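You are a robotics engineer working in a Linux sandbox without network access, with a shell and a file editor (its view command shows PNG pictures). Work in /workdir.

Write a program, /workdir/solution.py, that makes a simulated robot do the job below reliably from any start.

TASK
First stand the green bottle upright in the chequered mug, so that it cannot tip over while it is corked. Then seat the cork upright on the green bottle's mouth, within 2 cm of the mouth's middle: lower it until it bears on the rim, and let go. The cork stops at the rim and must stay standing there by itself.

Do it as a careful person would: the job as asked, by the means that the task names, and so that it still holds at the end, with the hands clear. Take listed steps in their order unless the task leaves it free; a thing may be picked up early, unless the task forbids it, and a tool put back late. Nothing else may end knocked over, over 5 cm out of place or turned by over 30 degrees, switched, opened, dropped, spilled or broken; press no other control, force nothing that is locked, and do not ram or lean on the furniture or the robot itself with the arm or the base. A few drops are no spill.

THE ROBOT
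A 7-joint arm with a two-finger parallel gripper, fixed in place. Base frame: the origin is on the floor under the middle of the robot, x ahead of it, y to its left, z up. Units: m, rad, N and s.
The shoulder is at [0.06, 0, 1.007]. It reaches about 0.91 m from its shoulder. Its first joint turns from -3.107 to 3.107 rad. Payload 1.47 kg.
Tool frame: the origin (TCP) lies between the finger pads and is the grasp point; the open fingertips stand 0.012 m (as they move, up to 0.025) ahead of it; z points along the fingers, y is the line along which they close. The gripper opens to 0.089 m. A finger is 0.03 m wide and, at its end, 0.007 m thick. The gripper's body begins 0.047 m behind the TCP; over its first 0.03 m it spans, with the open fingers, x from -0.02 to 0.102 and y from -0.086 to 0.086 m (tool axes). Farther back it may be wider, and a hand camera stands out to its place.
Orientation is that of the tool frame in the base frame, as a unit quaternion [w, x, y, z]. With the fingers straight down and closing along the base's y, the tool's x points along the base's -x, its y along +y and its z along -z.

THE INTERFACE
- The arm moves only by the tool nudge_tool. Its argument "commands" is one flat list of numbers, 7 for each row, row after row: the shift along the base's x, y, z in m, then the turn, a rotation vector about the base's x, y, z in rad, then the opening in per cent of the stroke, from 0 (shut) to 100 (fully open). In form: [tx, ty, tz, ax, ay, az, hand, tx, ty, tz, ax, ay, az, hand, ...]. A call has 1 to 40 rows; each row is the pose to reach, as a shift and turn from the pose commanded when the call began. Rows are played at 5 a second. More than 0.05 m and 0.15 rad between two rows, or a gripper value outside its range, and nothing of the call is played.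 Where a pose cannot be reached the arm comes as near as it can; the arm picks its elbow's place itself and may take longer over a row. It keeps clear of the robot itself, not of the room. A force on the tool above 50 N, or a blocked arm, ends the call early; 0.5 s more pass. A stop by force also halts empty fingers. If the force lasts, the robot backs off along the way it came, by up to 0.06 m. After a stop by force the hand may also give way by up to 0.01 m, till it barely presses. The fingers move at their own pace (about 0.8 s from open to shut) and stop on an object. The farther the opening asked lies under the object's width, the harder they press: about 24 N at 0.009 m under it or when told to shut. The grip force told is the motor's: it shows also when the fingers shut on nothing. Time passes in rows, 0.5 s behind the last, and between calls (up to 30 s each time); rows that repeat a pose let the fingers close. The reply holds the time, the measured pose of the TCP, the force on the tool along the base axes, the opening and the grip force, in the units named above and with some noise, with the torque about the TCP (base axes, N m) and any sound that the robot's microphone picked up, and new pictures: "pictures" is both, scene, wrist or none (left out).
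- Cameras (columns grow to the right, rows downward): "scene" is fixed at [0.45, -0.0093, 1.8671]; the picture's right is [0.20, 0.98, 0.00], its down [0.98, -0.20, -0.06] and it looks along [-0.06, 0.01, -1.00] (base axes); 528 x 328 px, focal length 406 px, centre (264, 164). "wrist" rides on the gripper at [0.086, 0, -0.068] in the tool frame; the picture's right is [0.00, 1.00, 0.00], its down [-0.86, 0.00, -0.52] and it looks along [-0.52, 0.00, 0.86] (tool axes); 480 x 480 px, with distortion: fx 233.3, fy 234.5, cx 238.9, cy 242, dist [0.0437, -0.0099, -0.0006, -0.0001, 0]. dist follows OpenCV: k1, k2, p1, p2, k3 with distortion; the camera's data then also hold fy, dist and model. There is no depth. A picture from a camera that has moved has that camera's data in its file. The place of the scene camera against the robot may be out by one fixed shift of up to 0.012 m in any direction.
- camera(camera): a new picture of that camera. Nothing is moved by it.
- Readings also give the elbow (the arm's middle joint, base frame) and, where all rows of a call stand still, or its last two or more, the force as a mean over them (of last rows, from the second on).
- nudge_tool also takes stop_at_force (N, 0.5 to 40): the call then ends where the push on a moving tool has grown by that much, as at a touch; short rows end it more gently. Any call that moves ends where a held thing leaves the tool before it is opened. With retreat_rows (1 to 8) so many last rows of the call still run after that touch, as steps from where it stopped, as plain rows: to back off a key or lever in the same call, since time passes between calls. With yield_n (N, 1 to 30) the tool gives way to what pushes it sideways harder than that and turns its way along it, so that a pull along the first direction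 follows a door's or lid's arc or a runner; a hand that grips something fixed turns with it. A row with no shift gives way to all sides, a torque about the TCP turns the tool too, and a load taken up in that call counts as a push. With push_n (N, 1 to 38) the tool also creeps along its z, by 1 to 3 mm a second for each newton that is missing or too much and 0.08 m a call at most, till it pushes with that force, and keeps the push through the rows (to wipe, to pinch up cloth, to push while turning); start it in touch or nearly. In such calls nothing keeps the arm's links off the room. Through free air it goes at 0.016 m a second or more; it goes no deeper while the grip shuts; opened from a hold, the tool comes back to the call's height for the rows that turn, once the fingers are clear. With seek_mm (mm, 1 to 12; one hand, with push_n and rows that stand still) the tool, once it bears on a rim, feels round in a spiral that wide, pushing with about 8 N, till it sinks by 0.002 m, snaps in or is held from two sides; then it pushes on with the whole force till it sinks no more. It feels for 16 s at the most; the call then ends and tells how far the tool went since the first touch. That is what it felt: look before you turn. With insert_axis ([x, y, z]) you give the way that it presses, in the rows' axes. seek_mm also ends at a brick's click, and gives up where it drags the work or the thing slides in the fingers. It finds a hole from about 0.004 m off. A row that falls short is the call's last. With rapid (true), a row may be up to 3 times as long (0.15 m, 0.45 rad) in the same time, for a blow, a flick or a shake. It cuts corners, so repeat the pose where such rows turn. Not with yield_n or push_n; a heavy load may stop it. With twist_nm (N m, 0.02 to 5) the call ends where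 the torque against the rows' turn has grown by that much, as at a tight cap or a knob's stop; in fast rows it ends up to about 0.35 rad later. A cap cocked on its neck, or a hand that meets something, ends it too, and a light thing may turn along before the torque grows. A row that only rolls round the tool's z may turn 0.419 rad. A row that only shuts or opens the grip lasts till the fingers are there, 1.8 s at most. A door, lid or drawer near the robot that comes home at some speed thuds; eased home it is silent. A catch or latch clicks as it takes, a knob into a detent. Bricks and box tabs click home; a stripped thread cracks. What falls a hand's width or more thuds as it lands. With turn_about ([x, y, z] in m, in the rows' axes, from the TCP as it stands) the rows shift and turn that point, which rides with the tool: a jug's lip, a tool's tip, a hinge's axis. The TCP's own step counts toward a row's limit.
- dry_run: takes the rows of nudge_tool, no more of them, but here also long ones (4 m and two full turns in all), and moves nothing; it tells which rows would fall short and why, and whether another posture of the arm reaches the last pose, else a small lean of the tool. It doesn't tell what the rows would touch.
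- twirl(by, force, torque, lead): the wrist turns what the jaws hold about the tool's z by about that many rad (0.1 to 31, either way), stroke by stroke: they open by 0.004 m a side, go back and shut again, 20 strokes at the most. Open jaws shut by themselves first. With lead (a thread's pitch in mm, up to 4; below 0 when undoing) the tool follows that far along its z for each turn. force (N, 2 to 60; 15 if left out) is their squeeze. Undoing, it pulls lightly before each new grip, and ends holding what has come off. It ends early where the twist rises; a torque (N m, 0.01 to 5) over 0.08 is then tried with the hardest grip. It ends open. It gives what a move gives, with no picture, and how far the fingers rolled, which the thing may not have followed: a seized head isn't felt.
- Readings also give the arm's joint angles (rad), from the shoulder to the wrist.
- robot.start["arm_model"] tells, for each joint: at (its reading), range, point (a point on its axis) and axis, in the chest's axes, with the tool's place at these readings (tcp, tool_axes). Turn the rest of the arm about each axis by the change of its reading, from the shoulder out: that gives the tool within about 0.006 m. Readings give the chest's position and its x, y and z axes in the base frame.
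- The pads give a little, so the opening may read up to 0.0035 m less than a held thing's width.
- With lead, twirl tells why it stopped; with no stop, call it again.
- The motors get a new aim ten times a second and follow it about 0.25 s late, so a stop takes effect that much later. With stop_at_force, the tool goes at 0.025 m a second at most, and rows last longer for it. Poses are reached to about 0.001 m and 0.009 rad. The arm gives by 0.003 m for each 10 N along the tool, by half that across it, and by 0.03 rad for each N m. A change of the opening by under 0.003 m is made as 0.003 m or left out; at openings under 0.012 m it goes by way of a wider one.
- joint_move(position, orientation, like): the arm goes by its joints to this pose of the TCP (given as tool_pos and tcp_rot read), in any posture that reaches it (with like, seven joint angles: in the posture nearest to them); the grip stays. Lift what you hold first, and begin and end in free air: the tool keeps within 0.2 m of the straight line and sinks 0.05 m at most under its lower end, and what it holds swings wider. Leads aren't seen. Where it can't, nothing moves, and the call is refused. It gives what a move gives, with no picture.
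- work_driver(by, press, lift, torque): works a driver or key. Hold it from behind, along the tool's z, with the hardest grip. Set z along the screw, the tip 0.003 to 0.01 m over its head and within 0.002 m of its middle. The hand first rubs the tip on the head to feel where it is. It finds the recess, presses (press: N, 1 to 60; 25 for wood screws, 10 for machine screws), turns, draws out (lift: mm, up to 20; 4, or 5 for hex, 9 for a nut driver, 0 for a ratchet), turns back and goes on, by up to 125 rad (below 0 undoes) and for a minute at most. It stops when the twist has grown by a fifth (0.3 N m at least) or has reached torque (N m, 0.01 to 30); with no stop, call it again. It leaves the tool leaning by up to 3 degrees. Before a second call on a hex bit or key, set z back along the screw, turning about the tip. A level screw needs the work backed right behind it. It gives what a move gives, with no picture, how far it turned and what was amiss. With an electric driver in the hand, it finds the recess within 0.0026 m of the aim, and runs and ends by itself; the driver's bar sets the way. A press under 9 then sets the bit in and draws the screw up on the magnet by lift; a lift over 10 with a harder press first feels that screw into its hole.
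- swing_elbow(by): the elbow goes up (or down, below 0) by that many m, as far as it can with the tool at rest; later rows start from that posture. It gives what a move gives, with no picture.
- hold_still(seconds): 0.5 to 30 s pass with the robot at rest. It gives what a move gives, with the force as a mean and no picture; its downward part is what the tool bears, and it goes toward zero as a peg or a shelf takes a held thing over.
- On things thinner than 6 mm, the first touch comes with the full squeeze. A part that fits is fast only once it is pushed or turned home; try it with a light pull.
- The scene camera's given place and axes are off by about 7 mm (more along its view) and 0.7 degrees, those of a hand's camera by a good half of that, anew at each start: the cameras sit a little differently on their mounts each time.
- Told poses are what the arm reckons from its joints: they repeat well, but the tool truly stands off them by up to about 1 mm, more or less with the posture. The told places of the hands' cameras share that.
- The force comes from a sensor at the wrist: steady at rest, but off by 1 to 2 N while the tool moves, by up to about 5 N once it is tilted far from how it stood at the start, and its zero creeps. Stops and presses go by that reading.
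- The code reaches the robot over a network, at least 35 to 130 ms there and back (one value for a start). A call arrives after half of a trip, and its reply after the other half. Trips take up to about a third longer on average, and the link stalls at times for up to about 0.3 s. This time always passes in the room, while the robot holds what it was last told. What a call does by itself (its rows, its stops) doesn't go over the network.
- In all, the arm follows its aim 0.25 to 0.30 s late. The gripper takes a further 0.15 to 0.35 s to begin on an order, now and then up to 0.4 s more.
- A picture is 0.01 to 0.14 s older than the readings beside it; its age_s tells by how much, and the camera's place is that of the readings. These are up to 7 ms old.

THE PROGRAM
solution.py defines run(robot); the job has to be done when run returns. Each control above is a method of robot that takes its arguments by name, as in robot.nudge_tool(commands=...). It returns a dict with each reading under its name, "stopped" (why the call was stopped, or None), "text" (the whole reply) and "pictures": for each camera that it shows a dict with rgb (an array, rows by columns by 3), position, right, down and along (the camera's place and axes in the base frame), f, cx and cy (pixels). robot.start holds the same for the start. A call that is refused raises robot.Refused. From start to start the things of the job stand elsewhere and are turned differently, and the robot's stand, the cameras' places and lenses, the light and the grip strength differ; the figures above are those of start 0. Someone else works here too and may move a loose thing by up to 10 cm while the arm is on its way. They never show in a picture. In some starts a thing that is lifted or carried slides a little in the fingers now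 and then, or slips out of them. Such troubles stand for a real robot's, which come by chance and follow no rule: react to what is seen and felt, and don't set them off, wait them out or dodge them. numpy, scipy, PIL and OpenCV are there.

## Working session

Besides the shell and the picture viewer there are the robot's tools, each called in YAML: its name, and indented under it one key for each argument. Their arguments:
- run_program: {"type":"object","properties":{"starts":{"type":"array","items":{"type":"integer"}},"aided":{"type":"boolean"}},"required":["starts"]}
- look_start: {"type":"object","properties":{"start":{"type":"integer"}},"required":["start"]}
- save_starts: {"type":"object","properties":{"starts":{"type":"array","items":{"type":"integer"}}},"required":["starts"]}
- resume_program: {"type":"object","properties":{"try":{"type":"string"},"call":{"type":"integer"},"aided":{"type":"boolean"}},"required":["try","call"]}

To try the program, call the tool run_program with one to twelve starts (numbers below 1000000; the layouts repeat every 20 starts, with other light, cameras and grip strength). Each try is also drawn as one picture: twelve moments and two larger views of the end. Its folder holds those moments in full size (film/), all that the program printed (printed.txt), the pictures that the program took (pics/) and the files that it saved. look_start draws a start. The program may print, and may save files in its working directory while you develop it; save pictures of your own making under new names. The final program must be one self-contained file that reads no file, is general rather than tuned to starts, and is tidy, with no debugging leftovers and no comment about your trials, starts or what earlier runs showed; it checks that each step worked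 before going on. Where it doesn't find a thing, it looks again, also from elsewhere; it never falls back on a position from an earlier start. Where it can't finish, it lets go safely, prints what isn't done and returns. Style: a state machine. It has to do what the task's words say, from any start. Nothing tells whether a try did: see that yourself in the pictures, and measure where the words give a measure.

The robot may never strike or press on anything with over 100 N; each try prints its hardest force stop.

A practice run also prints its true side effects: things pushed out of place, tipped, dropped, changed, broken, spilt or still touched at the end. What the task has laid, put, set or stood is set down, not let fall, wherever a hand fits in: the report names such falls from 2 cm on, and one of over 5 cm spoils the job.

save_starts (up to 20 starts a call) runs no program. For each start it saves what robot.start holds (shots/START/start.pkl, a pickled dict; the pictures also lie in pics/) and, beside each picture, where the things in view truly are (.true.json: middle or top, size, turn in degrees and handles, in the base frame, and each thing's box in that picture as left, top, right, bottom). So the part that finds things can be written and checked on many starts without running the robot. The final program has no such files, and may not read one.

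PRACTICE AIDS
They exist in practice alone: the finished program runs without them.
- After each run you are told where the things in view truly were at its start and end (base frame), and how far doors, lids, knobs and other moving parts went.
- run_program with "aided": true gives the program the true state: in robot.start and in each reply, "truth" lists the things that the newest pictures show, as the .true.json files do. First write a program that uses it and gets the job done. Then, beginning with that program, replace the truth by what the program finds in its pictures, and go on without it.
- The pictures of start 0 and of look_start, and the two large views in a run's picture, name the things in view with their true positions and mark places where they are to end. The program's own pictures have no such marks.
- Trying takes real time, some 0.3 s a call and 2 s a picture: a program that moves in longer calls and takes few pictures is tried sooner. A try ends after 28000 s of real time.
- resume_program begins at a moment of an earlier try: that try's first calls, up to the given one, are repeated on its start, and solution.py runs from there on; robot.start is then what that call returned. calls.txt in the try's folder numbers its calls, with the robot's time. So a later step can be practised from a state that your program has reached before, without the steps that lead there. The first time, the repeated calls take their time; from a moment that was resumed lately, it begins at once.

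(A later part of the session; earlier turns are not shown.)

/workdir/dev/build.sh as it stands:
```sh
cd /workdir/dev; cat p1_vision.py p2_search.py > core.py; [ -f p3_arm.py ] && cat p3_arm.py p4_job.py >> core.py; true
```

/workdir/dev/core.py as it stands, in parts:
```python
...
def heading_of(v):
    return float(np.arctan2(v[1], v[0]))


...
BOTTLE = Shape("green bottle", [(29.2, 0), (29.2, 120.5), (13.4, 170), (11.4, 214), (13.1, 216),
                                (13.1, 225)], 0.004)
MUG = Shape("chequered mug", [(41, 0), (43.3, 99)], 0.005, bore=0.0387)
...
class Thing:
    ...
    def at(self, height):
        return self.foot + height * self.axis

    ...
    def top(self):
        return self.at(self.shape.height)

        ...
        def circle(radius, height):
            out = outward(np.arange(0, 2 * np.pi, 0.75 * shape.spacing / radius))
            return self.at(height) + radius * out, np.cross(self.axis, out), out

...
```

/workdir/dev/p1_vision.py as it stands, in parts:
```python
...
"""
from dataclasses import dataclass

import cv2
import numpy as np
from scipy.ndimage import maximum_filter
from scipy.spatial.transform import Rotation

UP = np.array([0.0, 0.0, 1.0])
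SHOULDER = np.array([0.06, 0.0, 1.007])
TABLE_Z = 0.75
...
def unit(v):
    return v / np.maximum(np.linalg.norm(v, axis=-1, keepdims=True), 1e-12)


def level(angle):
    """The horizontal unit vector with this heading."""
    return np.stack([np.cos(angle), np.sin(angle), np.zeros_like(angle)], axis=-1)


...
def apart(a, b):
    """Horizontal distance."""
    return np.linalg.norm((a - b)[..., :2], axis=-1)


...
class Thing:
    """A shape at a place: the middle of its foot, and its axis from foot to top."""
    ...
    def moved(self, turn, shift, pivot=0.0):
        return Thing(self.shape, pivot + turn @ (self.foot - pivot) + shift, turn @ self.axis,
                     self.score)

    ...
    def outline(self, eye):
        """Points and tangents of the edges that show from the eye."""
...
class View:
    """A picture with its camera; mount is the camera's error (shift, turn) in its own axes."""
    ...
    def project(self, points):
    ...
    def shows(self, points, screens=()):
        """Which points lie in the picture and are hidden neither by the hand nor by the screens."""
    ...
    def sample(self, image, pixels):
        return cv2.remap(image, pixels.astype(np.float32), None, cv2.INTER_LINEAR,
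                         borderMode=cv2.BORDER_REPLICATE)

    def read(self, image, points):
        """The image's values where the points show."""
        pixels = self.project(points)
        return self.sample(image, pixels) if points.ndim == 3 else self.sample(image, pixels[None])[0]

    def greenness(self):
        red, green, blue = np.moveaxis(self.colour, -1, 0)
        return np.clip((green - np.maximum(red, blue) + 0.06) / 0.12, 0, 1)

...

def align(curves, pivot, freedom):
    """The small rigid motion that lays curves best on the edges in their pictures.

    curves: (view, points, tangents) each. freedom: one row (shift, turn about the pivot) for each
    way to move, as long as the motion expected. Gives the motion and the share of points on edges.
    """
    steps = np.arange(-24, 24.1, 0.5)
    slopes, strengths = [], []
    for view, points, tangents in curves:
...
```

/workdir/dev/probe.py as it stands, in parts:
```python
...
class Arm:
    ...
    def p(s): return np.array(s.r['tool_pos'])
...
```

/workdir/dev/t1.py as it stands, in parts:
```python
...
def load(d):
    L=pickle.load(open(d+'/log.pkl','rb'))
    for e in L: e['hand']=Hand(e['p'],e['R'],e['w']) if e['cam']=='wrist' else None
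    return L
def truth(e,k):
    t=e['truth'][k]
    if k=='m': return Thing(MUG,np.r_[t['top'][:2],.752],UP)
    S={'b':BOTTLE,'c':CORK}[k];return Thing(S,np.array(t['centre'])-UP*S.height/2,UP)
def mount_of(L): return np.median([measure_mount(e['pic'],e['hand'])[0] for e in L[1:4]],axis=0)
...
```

```bash
cd /workdir; cat dev/p2_search.py; cat dev/t2.py; cat dev/probe.py
```

```text
# ---------------------------------------------------------------- finding things

def table_grid(step):
    """The places on the table's level that lie about the robot, as a 2-D array of points."""
    x, y = np.meshgrid(np.arange(0.22, 1.0, step), np.arange(-0.65, 0.75, step), indexing="ij")
    return np.stack([x, y, np.full_like(x, TABLE_Z)], axis=-1)


def best_places(score, grid, count):
    """The highest local maxima of a score over the grid, as (score, place)."""
    score = np.where(apart(grid, SHOULDER) < 0.95, score.reshape(grid.shape[:2]), 0)
    peak = (score == maximum_filter(score, 7)) & (score > 0)
    order = np.argsort(-score[peak])[:count]
    return list(zip(score[peak][order], grid[peak][order]))


def lying(shape, middle, heading):
    """The shape on its side on the table, its top toward the heading."""
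    drop = (shape.radii[0] - shape.radii[1]) / shape.heights[1]
    axis = unit(level(heading) - drop * UP)
    foot = middle - axis * shape.height / 2
    return Thing(shape, np.array([foot[0], foot[1], TABLE_Z + shape.radii[0]]), axis)


def guess_bottle(view, fallen):
    """Places where the picture is green along the bottle's upper half, and not beside it."""
    grid = table_grid(0.012 if fallen else 0.006)
    places, green = grid.reshape(-1, 1, 3), view.greenness()
    heights = np.linspace(0.1, 0.215, 6)[:, None]
    poses = ([lying(BOTTLE, np.zeros(3), a) for a in np.radians(np.arange(0, 360, 15))] if fallen
             else [Thing(BOTTLE, TABLE_Z * UP, UP)])
    guesses = []
    for pose in poses:
        spine = places - TABLE_Z * UP + pose.at(heights)
        side = unit(np.cross(pose.axis, spine - view.eye)) * (BOTTLE.radius_at(heights) + 0.009)
        around = np.hstack([spine + side, spine - side, spine[:, -1:] + 0.03 * pose.axis])
        score = ((view.read(green, spine) * view.shows(spine)).mean(axis=1)
                 - view.read(green, around).mean(axis=1))
        guesses += [(worth, pose.moved(np.eye(3), place - TABLE_Z * UP))
                    for worth, place in best_places(score - 0.25, grid, 3)]
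    return [thing for _, thing in sorted(guesses, key=lambda guess: -guess[0])[:5]]


def mug_wall(feet, eye):
    """Points on the side of the mug that faces the eye, for each of the feet."""
    toward = eye - feet
    angles = np.arctan2(toward[:, 1], toward[:, 0])[:, None] + np.repeat([-0.6, 0, 0.6], 3)
    return feet[:, None] + MUG.radius * level(angles) + np.tile([0.03, 0.05, 0.07], 3)[:, None] * UP


def guess_mug(view, fallen):
    """Places with a bright ring at the rim's height and chequers below it."""
    grid = table_grid(0.006)
    places = grid.reshape(-1, 3)
    bright = cv2.GaussianBlur(view.colour[..., 1], (0, 0), 1.0)
    spokes = level(np.arange(16) * np.pi / 8)
    rim = places[:, None] + MUG.height * UP
    inner, ring, outer = (view.read(bright, rim + r * spokes) for r in (0.031, 0.041, 0.051))
    score = np.clip(2 * ring - inner - outer, 0, 0.4).mean(axis=1)
    score += view.read(view.chequering(), mug_wall(places, view.eye)).mean(axis=1)
    score *= view.shows(rim[:, 0])
    return [Thing(MUG, place, UP) for _, place in best_places(score, grid, 6)]


def guess_cork(view, fallen):
    """Spots of the cork's size that differ from their surroundings on all sides."""
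    grid = table_grid(0.006)
    middles = grid.reshape(-1, 1, 3) + 0.013 * UP
    side = unit(np.cross(UP, middles - view.eye))
    over = unit(np.cross(side, middles - view.eye))
    angles = np.arange(12)[:, None] * np.pi / 6
    spokes = np.cos(angles) * side + np.sin(angles) * over
    inner = view.read(view.colour, middles + 0.005 * spokes[:, ::2])
    outer = view.read(view.colour, middles + 0.023 * spokes)
    tone = inner.mean(axis=1, keepdims=True)
    score = np.sort(np.linalg.norm(outer - tone, axis=-1), axis=1)[:, :6].mean(axis=1)
    score *= is_tan(tone[:, 0]) & view.shows(middles[:, 0])
    score /= 0.3 + np.linalg.norm(outer - outer.mean(axis=1, keepdims=True), axis=-1).mean(axis=1)
    places = [place for _, place in best_places(score, grid, 5 if fallen else 10)]
    if fallen:
        return [lying(CORK, place, a) for place in places for a in np.arange(8) * np.pi / 4]
    return [Thing(CORK, place, UP) for place in places]


def is_tan(colour):
    red, green, blue = np.moveaxis(colour, -1, 0)
    return (red - green > -0.02) & (red - green < 0.55) & (green - blue > 0.08) & (green > 4.1)


def coloured_right(view, thing):
    """Whether the thing's colours are those of its kind."""
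    if thing.shape is MUG:
        wall = mug_wall(thing.foot[None], view.eye)[0]
        shown = view.shows(wall)
        overhead = apart(view.eye, thing.foot) < 0.3 * (view.eye[2] - thing.top[2])
        return (overhead or shown.sum() < 3
                or view.read(view.chequering(), wall)[shown].mean() > 0.04)
    if thing.shape is BOTTLE:
        spine = thing.at(np.linspace(0.1, 0.215, 12)[:, None])
        shown = view.shows(spine)
        return shown.any() and view.read(view.greenness(), spine)[shown].mean() > 0.4
    spine = thing.at(np.linspace(0.008, 0.022, 5)[:, None])
    return is_tan(view.read(view.colour, spine)).mean() > 0.5


GUESSERS = {BOTTLE: guess_bottle, MUG: guess_mug, CORK: guess_cork}


def search(view, shape, fallen=False, screens=()):
    """All things of this shape that the view shows on the table, the clearest first."""
    freedom = freedom_of(0.005, spin=0.25 if fallen else 0.0)
    found = [fit([view], guess, freedom, screens) for guess in GUESSERS[shape](view, fallen)]
    found = [thing for thing in found if thing.score > 0.3 and coloured_right(view, thing)]
    return sorted(found, key=lambda thing: -thing.score)
from t1 import *
from collections import defaultdict
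E=defaultdict(list);t0=time.time()
for r in sorted(glob.glob('../runs/003_*')):
    L=load(r);m=mount_of(L)
    for i,e in enumerate(L):
        tag=e['tag']+('S' if e['cam']=='scene' else '')
        if tag not in('start','startS','home','mug','b_pre','c_high','c_pre','b_topS'): continue
        v=View(e['pic'],e['hand'],m if e['hand'] else np.zeros(6))
        for k in 'bmc':
            if k not in e['truth']: continue
            t=truth(e,k)
            if k=='b' and t.foot[2]>.753: continue
            vis=v.shows(t.outline(v.eye)[0]).mean()
            F=search(v,t.shape);good=[f.score for f in F if apart(f.foot,t.foot)<.025];bad=[(f.score,f.foot) for f in F if apart(f.foot,t.foot)>=.025]
            E[k,tag].append((vis,max(good+[0]),max([b[0] for b in bad]+[0])))
            if bad and bad[0][0]>.7: print('false',r[-7:],i,tag,k,round(bad[0][0],2),np.round(bad[0][1]*1000),good[:1],round(vis,2))
for k in sorted(E):
    a=np.array(E[k]);print(k,'true',' '.join(f'{g*100:.0f}' if v>.7 else f'({g*100:.0f})' for v,g,b in a),' false max',a[:,2].max().round(2))
print(time.time()-t0)
import numpy as np, pickle, os
from scipy.spatial.transform import Rotation as Rot
np.set_printoptions(precision=4,suppress=True,linewidth=150)
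UP=np.array([0,0,1.])
def ori(yaw,tilt):
    z=np.array([np.sin(tilt)*np.cos(yaw),np.sin(tilt)*np.sin(yaw),-np.cos(tilt)]);y=np.array([-np.sin(yaw),np.cos(yaw),0]);return np.c_[np.cross(y,z),y,z]
def az(p): return np.arctan2(p[1],p[0]-.06)
class Arm:
    def __init__(s,robot):
        s.robot=robot;s.r=robot.start;s.hand=100;s.log=[];s.truth={}
        s.take(robot.start)
        for c in ('scene','wrist'): s.log.append(dict(tag='start',cam=c,pic=robot.start['pictures'][c],p=s.p,R=s.R,w=s.r['gripper_width'],truth=dict(s.truth)))
    def take(s,r):
        if 'tool_pos' in r: s.r=r
        for t in r.get('truth',[]) or []:
            n={'deposit bottle':'b','table mug':'m','bottle cork':'c','chequered mug':'M'}.get(t['name'])
            if n=='b' and t['centre'][1]>.26: n='brown'
            if n: s.truth[n]=t
        return r
    @property
    def p(s): return np.array(s.r['tool_pos'])
    @property
    def R(s): return Rot.from_quat(s.r['tcp_rot'],scalar_first=True).as_matrix()
    def say(s,tag):
        r=s.r;print(tag,'t',r['time_s'],s.p,'w',r['gripper_width'],r['grip_force'],'F',r['ft_force'],r['ft_torque'],r['stopped'],flush=True)
    def go(s,p,R=None,step=.03,hand=None,hold=1,**kw):
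        if hand is not None:s.hand=hand
        d=p-s.p;w=np.zeros(3) if R is None else Rot.from_matrix(R@s.R.T).as_rotvec()
        n=int(max(1,np.ceil(np.linalg.norm(d)/step),np.ceil(np.linalg.norm(w)/.1)))
        rows=[np.r_[d*min(1,k/n),w*min(1,k/n),s.hand] for k in range(1,n+1+hold)]
        s.take(s.robot.nudge_tool(commands=[float(x) for x in np.ravel(rows)],**kw));s.say('go')
        
    def grip(s,h):
        s.hand=h;s.take(s.robot.nudge_tool(commands=[0,0,0,0,0,0,h]*3));s.say('grip')
    def shot(s,tag,cam='wrist'):
        r=s.robot.camera(camera=cam);s.take(r)
        s.log.append(dict(tag=tag,cam=cam,pic=r['pictures'][cam],p=s.p,R=s.R,w=s.r['gripper_width'],truth=dict(s.truth)))
        pickle.dump(s.log,open('log.pkl','wb'))
        print('  shot',tag,' '.join(f"{k}{v.get('centre',v.get('top'))}{v.get('tilt','')}" for k,v in s.truth.items() if k in 'bmc'))
        return r

def run(robot):
    a=Arm(robot)
    D=np.radians(28)
    T=a.truth
    P=lambda k:np.array(T[k].get('centre',T[k].get('top')))
    p=np.array([.42,0,1.15]);R=ori(D,0)
    r=a.take(robot.joint_move(position=p.tolist(),orientation=Rot.from_matrix(R).as_quat(scalar_first=True).tolist(),like=[0,-.3,0,1.8,0,1.7,2.6]))
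    a.shot('home')
    print({k:v for k,v in robot.dry_run(commands=[.6,0,0,0,0,0,100]).items()})
    print({k:v for k,v in robot.dry_run(commands=[.1,0,0,0,0,0,100]).items()})
    m=P('m');R=ori(az(m)+D,0)
    a.go(np.r_[m[:2],1.03]+R[:,0]*.03,R);a.shot('mug')
    a.go(a.p+UP*.04)
    b=P('b')
    tilt=np.radians(35 if np.hypot(b[0]-.06,b[1])>.68 else 22)
    R=ori(az(b)+D,tilt);g=np.r_[b[:2],.975-.035]
    a.go(g-R[:,2]*.14+UP*.01,R);a.shot('b_pre')
    for k in range(3):
        b=P('b');g=np.r_[b[:2],.975-.035]
        if np.hypot(b[0]-.06,b[1])>.81: tilt=np.radians(50)
        elif np.hypot(b[0]-.06,b[1])>.68: tilt=np.radians(35)
        R=ori(az(b)+D,tilt)
        a.go(g-R[:,2]*.075,R);a.shot('b_pre2')
        if np.linalg.norm(P('b')-b)>.005: continue
        a.go(g,R,step=.015,stop_at_force=5);a.shot('b_at')
        if np.linalg.norm(P('b')-b)<.005: break
        a.go(g-R[:,2]*.075,R)
    a.grip(0)
    a.go(g+UP*.03,R,step=.015,hold=3);a.shot('b_lift')
    m=P('m');R=ori(az(m)+D,tilt);back=np.r_[R[:2,2],0];back/=np.linalg.norm(back)
    q=np.r_[m[:2],g[2]+.135]
    a.go(a.p+(q-a.p)*[.25,.25,1],hold=3)
    a.go(q-back*.05,R,hold=3);a.shot('b_near')
    if a.r['gripper_width']<.01: a.shot('lost','scene');a.take(robot.hold_still(seconds=3));a.shot('lost','scene');return
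    for k in range(3):
        m=P('m');b=P('b')
        a.go(a.p+np.r_[(m-b)[:2],0],hold=2);a.shot('b_over')
        if np.linalg.norm((P('m')-P('b'))[:2])<.004:break
    a.go(a.p-UP*.045,step=.01,stop_at_force=3);a.shot('b_half')
    a.go(a.p-UP*.1,step=.01,stop_at_force=3);a.shot('b_in')
    a.take(robot.hold_still(seconds=.6));a.say('still')
    a.grip(70)
    a.go(a.p-R[:,2]*.09,hand=100,step=.015);a.shot('b_back')
    a.go(np.r_[a.p[:2],1.08]);a.shot('b_top');a.shot('b_top','scene')
    c=P('c');tilt=np.radians(20);R=ori(az(c)+D,tilt)
    a.go(np.r_[c[:2],1.06]-R[:,2]*.05*[1,1,0],R);a.shot('c_high')
    c=P('c');g=np.r_[c[:2],.785]
    a.go(g-R[:,2]*.12,R);a.shot('c_pre')
    for k in range(3):
        c=P('c');g=np.r_[c[:2],.785]
        a.go(g-R[:,2]*.045,R,hand=70);a.shot('c_pre2')
        if np.linalg.norm(P('c')-c)>.005: continue
        a.go(g,R,step=.01,stop_at_force=5);a.shot('c_at')
        if np.linalg.norm(P('c')-c)<.005: break
        a.go(g-R[:,2]*.045,R)
    a.grip(0)
    a.go(g+UP*.04,R);a.shot('c_lift')
    a.go(np.r_[g[:2],1.06],R)
    b=P('b');R=ori(az(b)+D,tilt)
    a.go(np.r_[b[:2],1.06],R);a.shot('c_over')
    if a.r['gripper_width']<.01: a.shot('lost','scene');a.take(robot.hold_still(seconds=3));a.shot('lost','scene');return
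    b=P('b');c=P('c')
    a.go(a.p+np.r_[(b-c)[:2],b[2]+.1125+.015+.012-c[2]]);a.shot('c_near')
    a.go(a.p-UP*.02,step=.002,stop_at_force=2);a.shot('c_on')
    a.take(robot.hold_still(seconds=.6));a.say('still')
    a.grip(60)
    a.go(a.p-R[:,2]*.06,step=.015);a.shot('c_back')
```

```bash
cd /workdir; cat dev/t1.py; cat dev/sheet.py; cat dev/kin.py; ls runs; ls runs/003_start3; cat shots/3/pics/*scene*.true.json | head -80
```

```text
from core import *
import pickle,glob,time,sys
np.set_printoptions(precision=1,suppress=True,linewidth=190)
def load(d):
    L=pickle.load(open(d+'/log.pkl','rb'))
    for e in L: e['hand']=Hand(e['p'],e['R'],e['w']) if e['cam']=='wrist' else None
    return L
def truth(e,k):
    t=e['truth'][k]
    if k=='m': return Thing(MUG,np.r_[t['top'][:2],.752],UP)
    S={'b':BOTTLE,'c':CORK}[k];return Thing(S,np.array(t['centre'])-UP*S.height/2,UP)
def mount_of(L): return np.median([measure_mount(e['pic'],e['hand'])[0] for e in L[1:4]],axis=0)
if __name__=='__main__':
    from collections import defaultdict
    E=defaultdict(list);rng=np.random.default_rng(1)
    for r in sorted(glob.glob('../runs/003_*')):
        L=load(r);ms=[measure_mount(e['pic'],e['hand']) for e in L[1:4]];m=mount_of(L)
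        print(r[-7:],m*1000,np.ptp([x[0] for x in ms],axis=0)*1000,[round(x[1],2) for x in ms])
        for e in L:
            if e['cam']!='wrist':continue
            v=View(e['pic'],e['hand'],m);tag=e['tag'];jobs=[]
            b,mu,c=(truth(e,k) for k in 'bmc')
            if tag in('home','mug'): jobs.append((mu,freedom_of(.004),()))
            if tag in('b_over','b_half','b_in','b_back','c_over'): jobs.append((mu,freedom_of(.004),(b,)))
            if tag in('b_pre','b_pre2','b_at'): jobs.append((b,freedom_of(.004),()))
            if tag in('b_lift','b_near','b_over'): jobs.append((b,freedom_of(.002,.004,.02),()))
            if tag in('b_back','b_top','c_over','c_near','c_back'): jobs.append((b,freedom_of(.004),(mu,c)))
            if tag in('home','mug','c_high','c_pre','c_pre2','c_at','c_back'): jobs.append((c,freedom_of(.004),()))
            if tag in('c_lift','c_over','c_near'): jobs.append((c,freedom_of(.0015,.003,.04),()))
            for t,fr,sc in jobs:
                d=rng.normal(size=len(fr))@fr*.7;g=t.moved(Rotation.from_rotvec(d[3:]).as_matrix(),d[:3],t.middle)
                f=fit([v],g,fr,sc);ax=np.c_[unit(e['R'][:,0]*[-1,-1,0]),e['R'][:,1],UP]
                E[t.shape.name[-6:],tag].append(np.r_[(f.foot-t.foot)@ax*1000,np.degrees(f.lean),f.score*100])
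    for k in sorted(E):
        a=np.array(E[k]);print(k,'mean',a.mean(0),'sd',a.std(0)[:3],'max',abs(a).max(0)[:4],'minscore',a[:,4].min().round())
import pickle,sys,cv2,numpy as np
L=pickle.load(open(sys.argv[1]+'/log.pkl','rb'))
idx=[int(x) for x in sys.argv[2].split(',')] if len(sys.argv)>2 and sys.argv[2]!='all' else [i for i,e in enumerate(L) if e['cam']=='wrist']
sz=int(sys.argv[3]) if len(sys.argv)>3 else 320
n=1440//sz
ims=[]
for i in idx:
    e=L[i];im=cv2.resize(e['pic']['rgb'][:,:,::-1],(sz,sz),interpolation=cv2.INTER_AREA);cv2.putText(im,f"{i} {e['tag']}",(4,16),0,.55,(0,255,255),2);ims.append(im)
while len(ims)%n: ims.append(ims[0]*0)
cv2.imwrite('/workdir/dev/sheet.png',np.vstack([np.hstack(ims[i:i+n]) for i in range(0,len(ims),n)]))
import pickle,numpy as np
from scipy.spatial.transform import Rotation as Rot
from scipy.optimize import least_squares
d=pickle.load(open('/workdir/shots/0/start.pkl','rb'))
M=d['arm_model']; CH=np.array(d['chest position'])
def fk(q,all=False):
    R=np.eye(3);p=np.zeros(3);pts=[]
    for i in range(7):
        a=np.array(M['axis'][i]);a/=np.linalg.norm(a);c=np.array(M['point'][i])
        pts.append(R@c+p+CH)
        Ri=Rot.from_rotvec(a*(q[i]-M['at'][i])).as_matrix()
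        p=p+R@(c-Ri@c);R=R@Ri
    T=R@np.array(M['tcp'])+p+CH; A=R@np.array(M['tool_axes']).T
    return (T,A,pts) if all else (T,A)
lo,hi=np.array(M['range']).T
def ori(yaw,tilt):
    z=np.array([np.sin(tilt)*np.cos(yaw),np.sin(tilt)*np.sin(yaw),-np.cos(tilt)]);y=np.array([-np.sin(yaw),np.cos(yaw),0]);return np.c_[np.cross(y,z),y,z]
def ik(p,A,q0):
    def f(q):
        T,B=fk(q);return np.r_[(T-p)*10,Rot.from_matrix(B@A.T).as_rotvec()*3,(q-q0)*0.01]
    r=least_squares(f,np.clip(q0,lo+.06,hi-.06),bounds=(lo+.05,hi-.05));return r.x,np.linalg.norm(r.fun[:6])
if __name__=='__main__':
    for s in range(20):
        e=pickle.load(open(f'/workdir/shots/{s}/start.pkl','rb'));q=e['joint angles'];w=e['pictures']['wrist']
        R=Rot.from_quat(e['tcp_rot'],scalar_first=True).as_matrix()
        print(s,q,e['elbow'],np.round(fk(q)[0]-e['tool_pos'],4),w['f'],w['cx'],w['cy'],np.round(R.T@(w['position']-e['tool_pos']),4),np.round(R.T@w['along'],3))
    print(fk(np.zeros(7),True))
002_start0
003_start0
003_start1
003_start10
003_start11
003_start2
003_start3
003_start4
003_start5
003_start6
003_start7
003_start8
003_start9
calls.txt
film
film.png
log.pkl
pics
printed.txt
solution.py
{"time_s": 0.0, "things": [{"name": "deposit bottle", "centre": [0.432, -0.237, 0.862], "size": [0.06, 0.06, 0.225], "yaw": -28.0, "tilt": 0, "foot_top_z": [0.75, 0.975], "box": [166, 252, 204, 286]}, {"name": "table mug", "top": [0.58, 0.11, 0.758], "size": [0.057, 0.057], "yaw": -75.0}, {"name": "bottle cork", "centre": [0.5, 0.4, 0.765], "size": [0.024, 0.024, 0.03], "yaw": -90.0, "tilt": 0, "foot_top_z": [0.75, 0.78], "box": [412, 149, 425, 161]}]}
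```

```bash
cd /workdir; python3 dev/sheet.py runs/003_start3 all 260
```

```text
(no output)
```

View /workdir/dev/sheet.png

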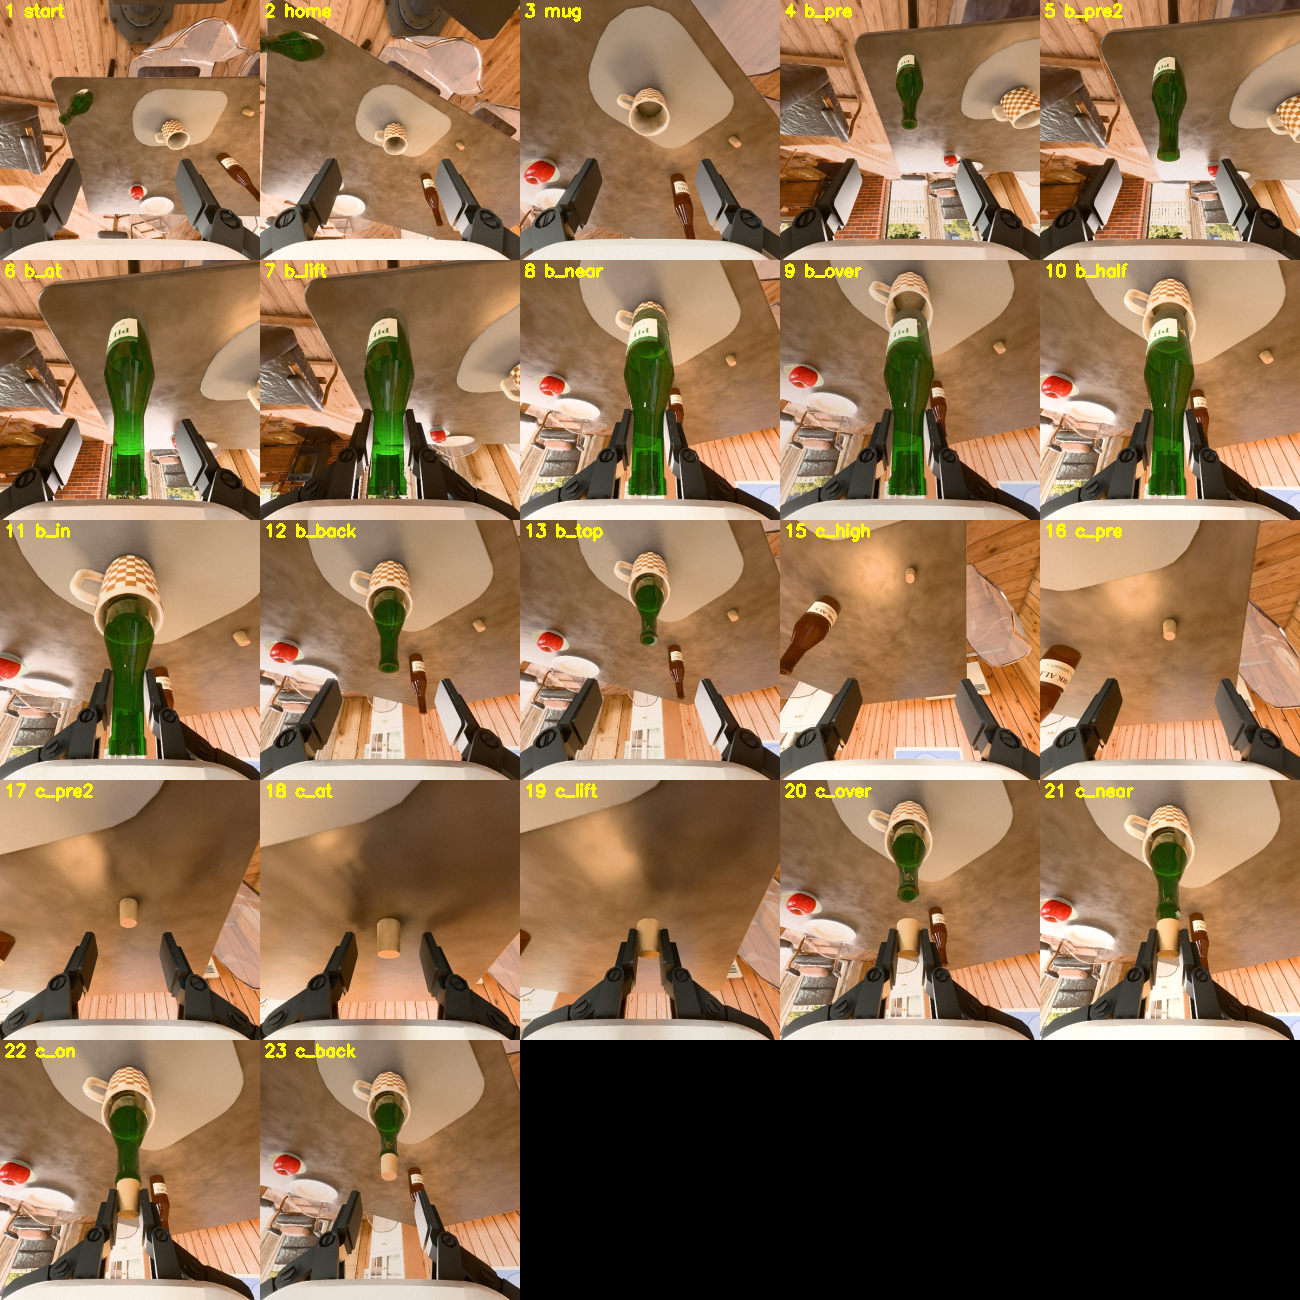

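View /workdir/start0/pics/000_scene.png

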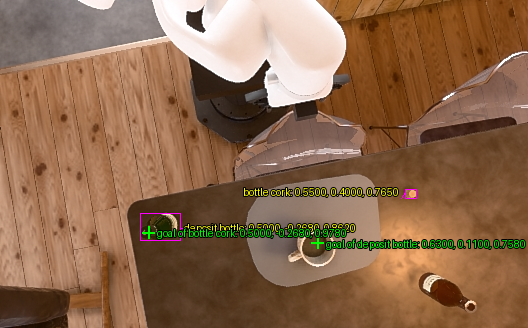

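```bash
cd /workdir/dev; cp p2_search.py p2_old.py
python3 - <<'E'
s=open('p1_vision.py').read()
s=s.replace("from scipy.ndimage import maximum_filter\n","")
s=s.replace("from dataclasses import dataclass\n","from dataclasses import dataclass\nfrom functools import cached_property\n")
a=s.index("    def greenness(self):");b=s.index("def align(")
s=s[:a]+'''    @cached_property
    def grain(self):
        """Each pixel's edge direction as a vector at twice its angle, shorter where it is faint."""
        dx, dy = (cv2.Sobel(self.colour, -1, k, 1 - k) / 8 for k in (1, 0))
        tensor = np.dstack([term.sum(axis=-1) for term in
                            (dx * dx - dy * dy, 2 * dx * dy, dx * dx + dy * dy)])
        tensor = cv2.GaussianBlur(tensor, (0, 0), 0.8)
        return tensor[..., :2] / (tensor[..., 2:] + 0.025 ** 2)

    @cached_property
    def chequering(self):
        """High where white and orange alternate closely."""
        warmth = self.colour[..., 0] - self.colour[..., 2]
        ripple = np.abs(warmth - cv2.GaussianBlur(warmth, (0, 0), 4))
        return cv2.GaussianBlur(np.minimum(ripple, 0.2), (0, 0), 2)


'''+s[b:]
open('p1_vision.py','w').write(s)
E
cat > p2_search.py <<'E'


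# ---------------------------------------------------------------- finding things

TILE = 0.06


def standing(shape):
    return [Thing(shape, TABLE_Z * UP, UP)]


def lying(shape):
    """The shape on its side on the table, in all directions."""
    drop = (shape.radii[0] - shape.radii[1]) / shape.heights[1]
    axes = unit(level(np.radians(np.arange(0, 360, 12))) - drop * UP)
    rest = (TABLE_Z + shape.radii[0]) * UP
    return [Thing(shape, rest - axis * [1, 1, 0] * shape.height / 2, axis) for axis in axes]


def square(half, step):
    ticks = np.arange(-half, half + 1e-9, step)
    return np.array([(x, y, 0.0) for x in ticks for y in ticks])


def scan(views, pose, centre, radius, screens):
    """The pose, slid to its best place in each tile of the table about the centre; best first."""
    shifts = square(TILE / 2, 0.003)
    tiles = square(TILE * np.ceil(radius / TILE), TILE) + centre * [1, 1, 0]
    guesses = []
    for tile in tiles[(apart(tiles, centre) < radius + TILE / 2) & (tiles[:, 0] > 0.2)]:
        thing = pose.moved(np.eye(3), tile)
        total, weight = np.zeros(len(shifts)), 0.5
        for view in views:
            if not view.shows(np.array([thing.foot, thing.middle, thing.top])).any():
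                continue
            points, tangents = (part[::2] for part in thing.outline(view.eye))
            shown = view.shows(points, screens)
            if not shown.any():
                continue
            points, tangents = points[shown], tangents[shown]
            pixels = view.project(points)
            x, y = unit(view.project(points + 1e-4 * tangents) - pixels).T
            slopes = (view.project(points + 1e-3 * np.eye(3)[:, None]) - pixels) * 1e3
            grain = view.sample(view.grain, pixels + np.tensordot(shifts, slopes, 1))
            total += np.tensordot(grain, np.column_stack([y * y - x * x, -2 * x * y])) / len(shown)
            weight += shown.mean()
        thing.score = total.max() / weight
        guesses.append(thing.moved(np.eye(3), shifts[total.argmax()]))
    return guesses
E
sh build.sh
cat > t2.py <<'E'
from t1 import *
from collections import defaultdict
E=defaultdict(list);t0=time.time()
for r in sorted(glob.glob('../runs/003_*')):
    L=load(r);m=mount_of(L)
    for name,idx in (('home',[2]),('3v',[1,2,3])):
        V=[View(L[i]['pic'],L[i]['hand'],m) for i in idx];e=L[3]
        for k in 'mbc':
            t=truth(e,k)
            G=sorted(scan(V,standing(t.shape)[0],SHOULDER,.92,()),key=lambda g:-g.score)
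            vis=sum(v.shows(t.outline(v.eye)[0]).mean() for v in V)
            rank=[i for i,g in enumerate(G) if apart(g.foot,t.foot)<.008]
            bad=[g for g in G if apart(g.foot,t.foot)>.03 and not(k=='b' and g.foot[1]>.26)]
            E[name,k].append(f"{vis:.1f}:#{rank[0] if rank else '-'}:{G[rank[0]].score*100 if rank else 0:.0f}/{bad[0].score*100:.0f}")
for k in E: print(k,' '.join(E[k]))
print(time.time()-t0)
E
python3 t2.py
```

```text
('home', 'm') 1.0:#0:40/34 1.0:#0:50/29 1.0:#0:46/37 1.0:#0:48/38 1.0:#0:44/33 1.0:#0:45/39 1.0:#0:49/37 1.0:#0:47/37 1.0:#0:42/31 1.0:#0:53/27 1.0:#0:50/37 1.0:#0:57/25
('home', 'b') 0.6:#6:41/61 0.8:#2:50/46 0.9:#2:53/41 0.8:#4:45/53 0.6:#0:57/55 0.9:#3:48/44 0.4:#8:34/42 0.8:#2:47/45 0.4:#2:49/53 0.8:#2:54/29 0.5:#9:31/52 0.4:#-:0/32
('home', 'c') 0.3:#3:31/32 1.0:#0:47/37 1.0:#0:52/37 1.0:#0:50/40 1.0:#0:48/34 1.0:#0:52/36 1.0:#0:51/37 1.0:#0:50/38 1.0:#0:52/38 1.0:#0:54/35 1.0:#0:54/37 1.0:#0:53/37
('3v', 'm') 3.0:#0:56/31 3.0:#0:62/34 3.0:#0:65/37 3.0:#0:66/32 3.0:#0:60/33 3.0:#0:61/31 3.0:#0:67/41 3.0:#0:59/36 3.0:#0:60/32 3.0:#0:72/34 3.0:#0:66/30 3.0:#0:72/29
('3v', 'b') 1.5:#3:57/46 1.8:#2:63/43 2.2:#2:68/36 1.8:#3:58/49 2.2:#1:69/36 1.9:#3:61/35 0.9:#2:57/33 1.8:#2:62/32 2.1:#0:72/34 1.8:#0:66/30 1.5:#3:48/36 1.4:#3:49/30
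('3v', 'c') 2.3:#0:64/34 3.0:#0:62/31 3.0:#0:70/34 3.0:#0:67/38 2.0:#0:62/41 3.0:#0:66/36 3.0:#0:50/33 3.0:#0:67/32 3.0:#0:70/35 3.0:#0:71/35 3.0:#0:70/32 3.0:#0:67/39
51.81949520111084
```

```bash
cd /workdir/dev; cat > t3.py <<'E'
from t1 import *
from collections import defaultdict
np.set_printoptions(precision=2)
E=defaultdict(list)
for r in sorted(glob.glob('../runs/003_*')):
    L=load(r);m=mount_of(L)
    for e in L:
        if e['cam']!='wrist':continue
        v=View(e['pic'],e['hand'],m)
        T={k:truth(e,k) for k in 'bmc' if k in e['truth']}
        if 'm' in T: T['B']=Thing(BOTTLE,T['m'].foot*[1,1,0]+[.17,.29,.75],UP)
        for k,t in T.items():
            if k in 'bB':
                sp=t.at(np.linspace(.1,.215,12)[:,None]);s=v.shows(sp)
                if s.sum()<4: continue
                c=v.read(v.colour,sp)[s];E[k].append([np.median(c[:,1]-c[:,[0,2]].max(1)),np.median(c[:,1]-c[:,0]),np.median(c[:,1]-c[:,2]),np.median(c[:,1])])
            if k=='c':
                sp=t.at(np.linspace(.008,.028,5)[:,None]);s=v.shows(sp,[T[x] for x in 'bm' if x in T])
                if s.sum()<4: continue
                c=v.read(v.colour,sp)[s];E[k].append([np.median(c[:,0]-c[:,1]),np.median(c[:,1]-c[:,2]),np.median(c[:,1])])
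            if k=='m':
                a=heading_of(v.eye-t.foot)+np.repeat([-.6,0,.6],3);w=t.foot+MUG.radius*level(a)+np.tile([.03,.05,.07],3)[:,None]*UP
                s=v.shows(w,[T[x] for x in 'b' if x in T])
                if s.sum()<3: continue
                E[k].append([v.read(v.chequering,w)[s].mean(),apart(v.eye,t.foot)/(v.eye[2]-t.top[2])])
for k in E: print(k,len(E[k]));print(np.percentile(E[k],[0,2,10,50,90,98,100],axis=0).T)
E
python3 t3.py; cat ../runs/003_start2/calls.txt | head -30; grep -v shot ../runs/003_start2/printed.txt | cut -c1-330; grep -v shot ../runs/003_start3/printed.txt | cut -c1-330 | grep -v None
```

```text
b 177
[[0.07 0.13 0.22 0.4  0.49 0.53 0.55]
 [0.07 0.13 0.22 0.4  0.49 0.53 0.55]
 [0.38 0.59 0.73 0.92 1.01 1.04 1.06]
 [4.01 4.09 4.21 4.38 4.58 4.83 5.08]]
m 142
[[0.03 0.04 0.06 0.1  0.16 0.17 0.17]
 [0.39 0.4  0.43 0.52 1.05 1.84 2.5 ]]
c 195
[[0.18 0.2  0.21 0.27 0.34 0.38 0.44]
 [0.26 0.31 0.33 0.41 0.55 0.61 0.72]
 [4.69 4.81 4.88 5.11 5.3  5.36 5.43]]
B 128
[[-0.66 -0.64 -0.62 -0.57 -0.4  -0.24 -0.15]
 [-0.66 -0.64 -0.62 -0.57 -0.4  -0.24 -0.15]
 [ 0.04  0.07  0.28  0.56  0.71  0.81  0.86]
 [ 3.86  3.93  3.98  4.14  4.48  4.84  5.01]]
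1 2.0 s joint_move
2 2.1 s camera
3 2.2 s dry_run
4 2.4 s dry_run
5 5.6 s nudge_tool
6 5.7 s camera
7 7.0 s nudge_tool
8 9.8 s nudge_tool
9 9.9 s camera
10 11.3 s nudge_tool
11 11.5 s camera
12 15.3 s nudge_tool
13 15.5 s camera
14 17.7 s nudge_tool
15 19.4 s nudge_tool
16 19.5 s camera
17 20.9 s nudge_tool
18 24.0 s nudge_tool
19 24.1 s camera
20 24.2 s camera
21 27.9 s hold_still
22 28.0 s camera
{'stopped': None, 'text': 'would fall short: row 1 (row 1: the arm is stretched; short by 0.365 m and 0.0 rad; no clear posture reaches the last pose from here)', 'would fall short': 'row 1 (row 1: the arm is stretched; short by 0.365 m and 0.0 rad; no clear posture reaches the last pose from here)', 'truth': [{'name': 'deposit 
{'stopped': None, 'text': 'every row is in reach', 'every row is in reach': '', 'truth': [{'name': 'deposit bottle', 'centre': [0.842, -0.147, 0.862], 'size': [0.06, 0.06, 0.225], 'yaw': -162.0, 'tilt': 0, 'foot_top_z': [0.75, 0.975]}, {'name': 'table mug', 'top': [0.63, 0.06, 0.758], 'size': [0.057, 0.057], 'yaw': -75.0}, {'nam
go t 5.6 [0.6045 0.0444 1.0294] w 0.0889 0.0 F [-0.3, -0.8, 0.2] [0.11, -0.05, -0.01] None
go t 7.0 [0.6041 0.0439 1.0698] w 0.0889 0.0 F [-0.3, -0.6, -0.2] [0.09, -0.04, 0.0] None
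go t 9.8 [ 0.7654 -0.1708  1.0646] w 0.0889 0.0 F [-0.7, -0.1, 0.6] [-0.01, -0.05, -0.03] None
go t 11.3 [ 0.801  -0.1597  1.0012] w 0.0889 0.1 F [-0.1, -0.2, 0.5] [0.0, 0.03, 0.02] None
go t 15.3 [ 0.8419 -0.1463  0.9402] w 0.0889 0.0 F [-0.1, 0.1, 0.7] [-0.02, 0.04, -0.02] None
grip t 17.7 [ 0.8419 -0.1466  0.9405] w 0.0324 28.4 F [-0.2, -0.2, 0.5] [0.01, 0.04, -0.02] None
go t 19.4 [ 0.8423 -0.1473  0.9696] w 0.0324 27.8 F [-0.5, -0.3, -2.1] [0.03, -0.01, 0.0] None
go t 20.9 [ 0.8011 -0.1077  1.0506] w 0.0 20.2 F [0.2, -0.3, 0.5] [0.02, 0.07, 0.01] stopped in row 4: the held thing left the tool; the commanded pose is now the measured one
go t 24.0 [0.5883 0.0328 1.0749] w 0.0 19.6 F [-0.4, -0.6, 0.5] [0.04, -0.02, 0.0] None
go t 32.0 [0.5798 0.1101 0.9489] w 0.0312 27.8 F [0.1, 0.0, -1.8] [0.02, 0.01, 0.01] stopped in row 9: the force on the tool changed by as much as was asked; the commanded pose now lies on the row's line, as far along as the tool got
go t 59.6 [0.5798 0.1106 1.0181] w 0.0225 27.6 F [0.2, 0.0, 0.8] [-0.01, 0.02, 0.01] stopped in row 8: the force on the tool changed by as much as was asked; the commanded pose now lies on the row's line, as far along as the tool got
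```

```bash
cd /workdir/dev; cat > t4.py <<'E'
from t1 import *
ims=[]
for r in sorted(glob.glob('../runs/003_*')):
    L=load(r);m=mount_of(L)
    for e in L:
        if e['tag'] in('b_over','b_half','b_in') and -e['R'][2,2]<.85:
            v=View(e['pic'],e['hand'],m);mu=truth(e,'m');b=truth(e,'b');p,t=mu.outline(v.eye);s=v.shows(p,[b])
            im=e['pic']['rgb'][:,:,::-1].copy()
            for q in v.project(p[s]): cv2.circle(im,tuple(int(x) for x in q+.5),1,(255,0,0),-1)
            print(r[-7:],e['tag'],s.sum(),len(s));ims.append(im[:300])
ims=ims[:6]
cv2.imwrite('z.png',np.vstack([np.hstack(ims[i:i+3]) for i in range(0,len(ims),3)]))
E
python3 t4.py; cat reach.py
```

```text
_start1 b_over 18 143
_start1 b_half 50 142
_start1 b_in 98 143
_start4 b_over 30 143
_start4 b_half 69 142
_start4 b_in 103 143
_start6 b_over 17 142
_start6 b_half 49 142
_start6 b_in 97 143
from kin import *
np.set_printoptions(precision=2,suppress=True,linewidth=150)
for r,z in((.38,.95),(.47,.95),(.47,1.08),(.6,1.08),(.7,1.08),(.8,.95),(.8,1.08),(.88,.95),(.7,.78)):
  for tilt in(0,20,35,50,65):
    out=[]
    for dl in(20,35):
        q,e=ik(np.array([.06+r,0,z]),ori(np.radians(dl),np.radians(tilt)),np.array([0,0,0,1.5,0,1.5,2.5]))
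        out.append(f'{dl}: e={e:.3f} {q}')
    print(r,z,tilt,' | '.join(out))
```

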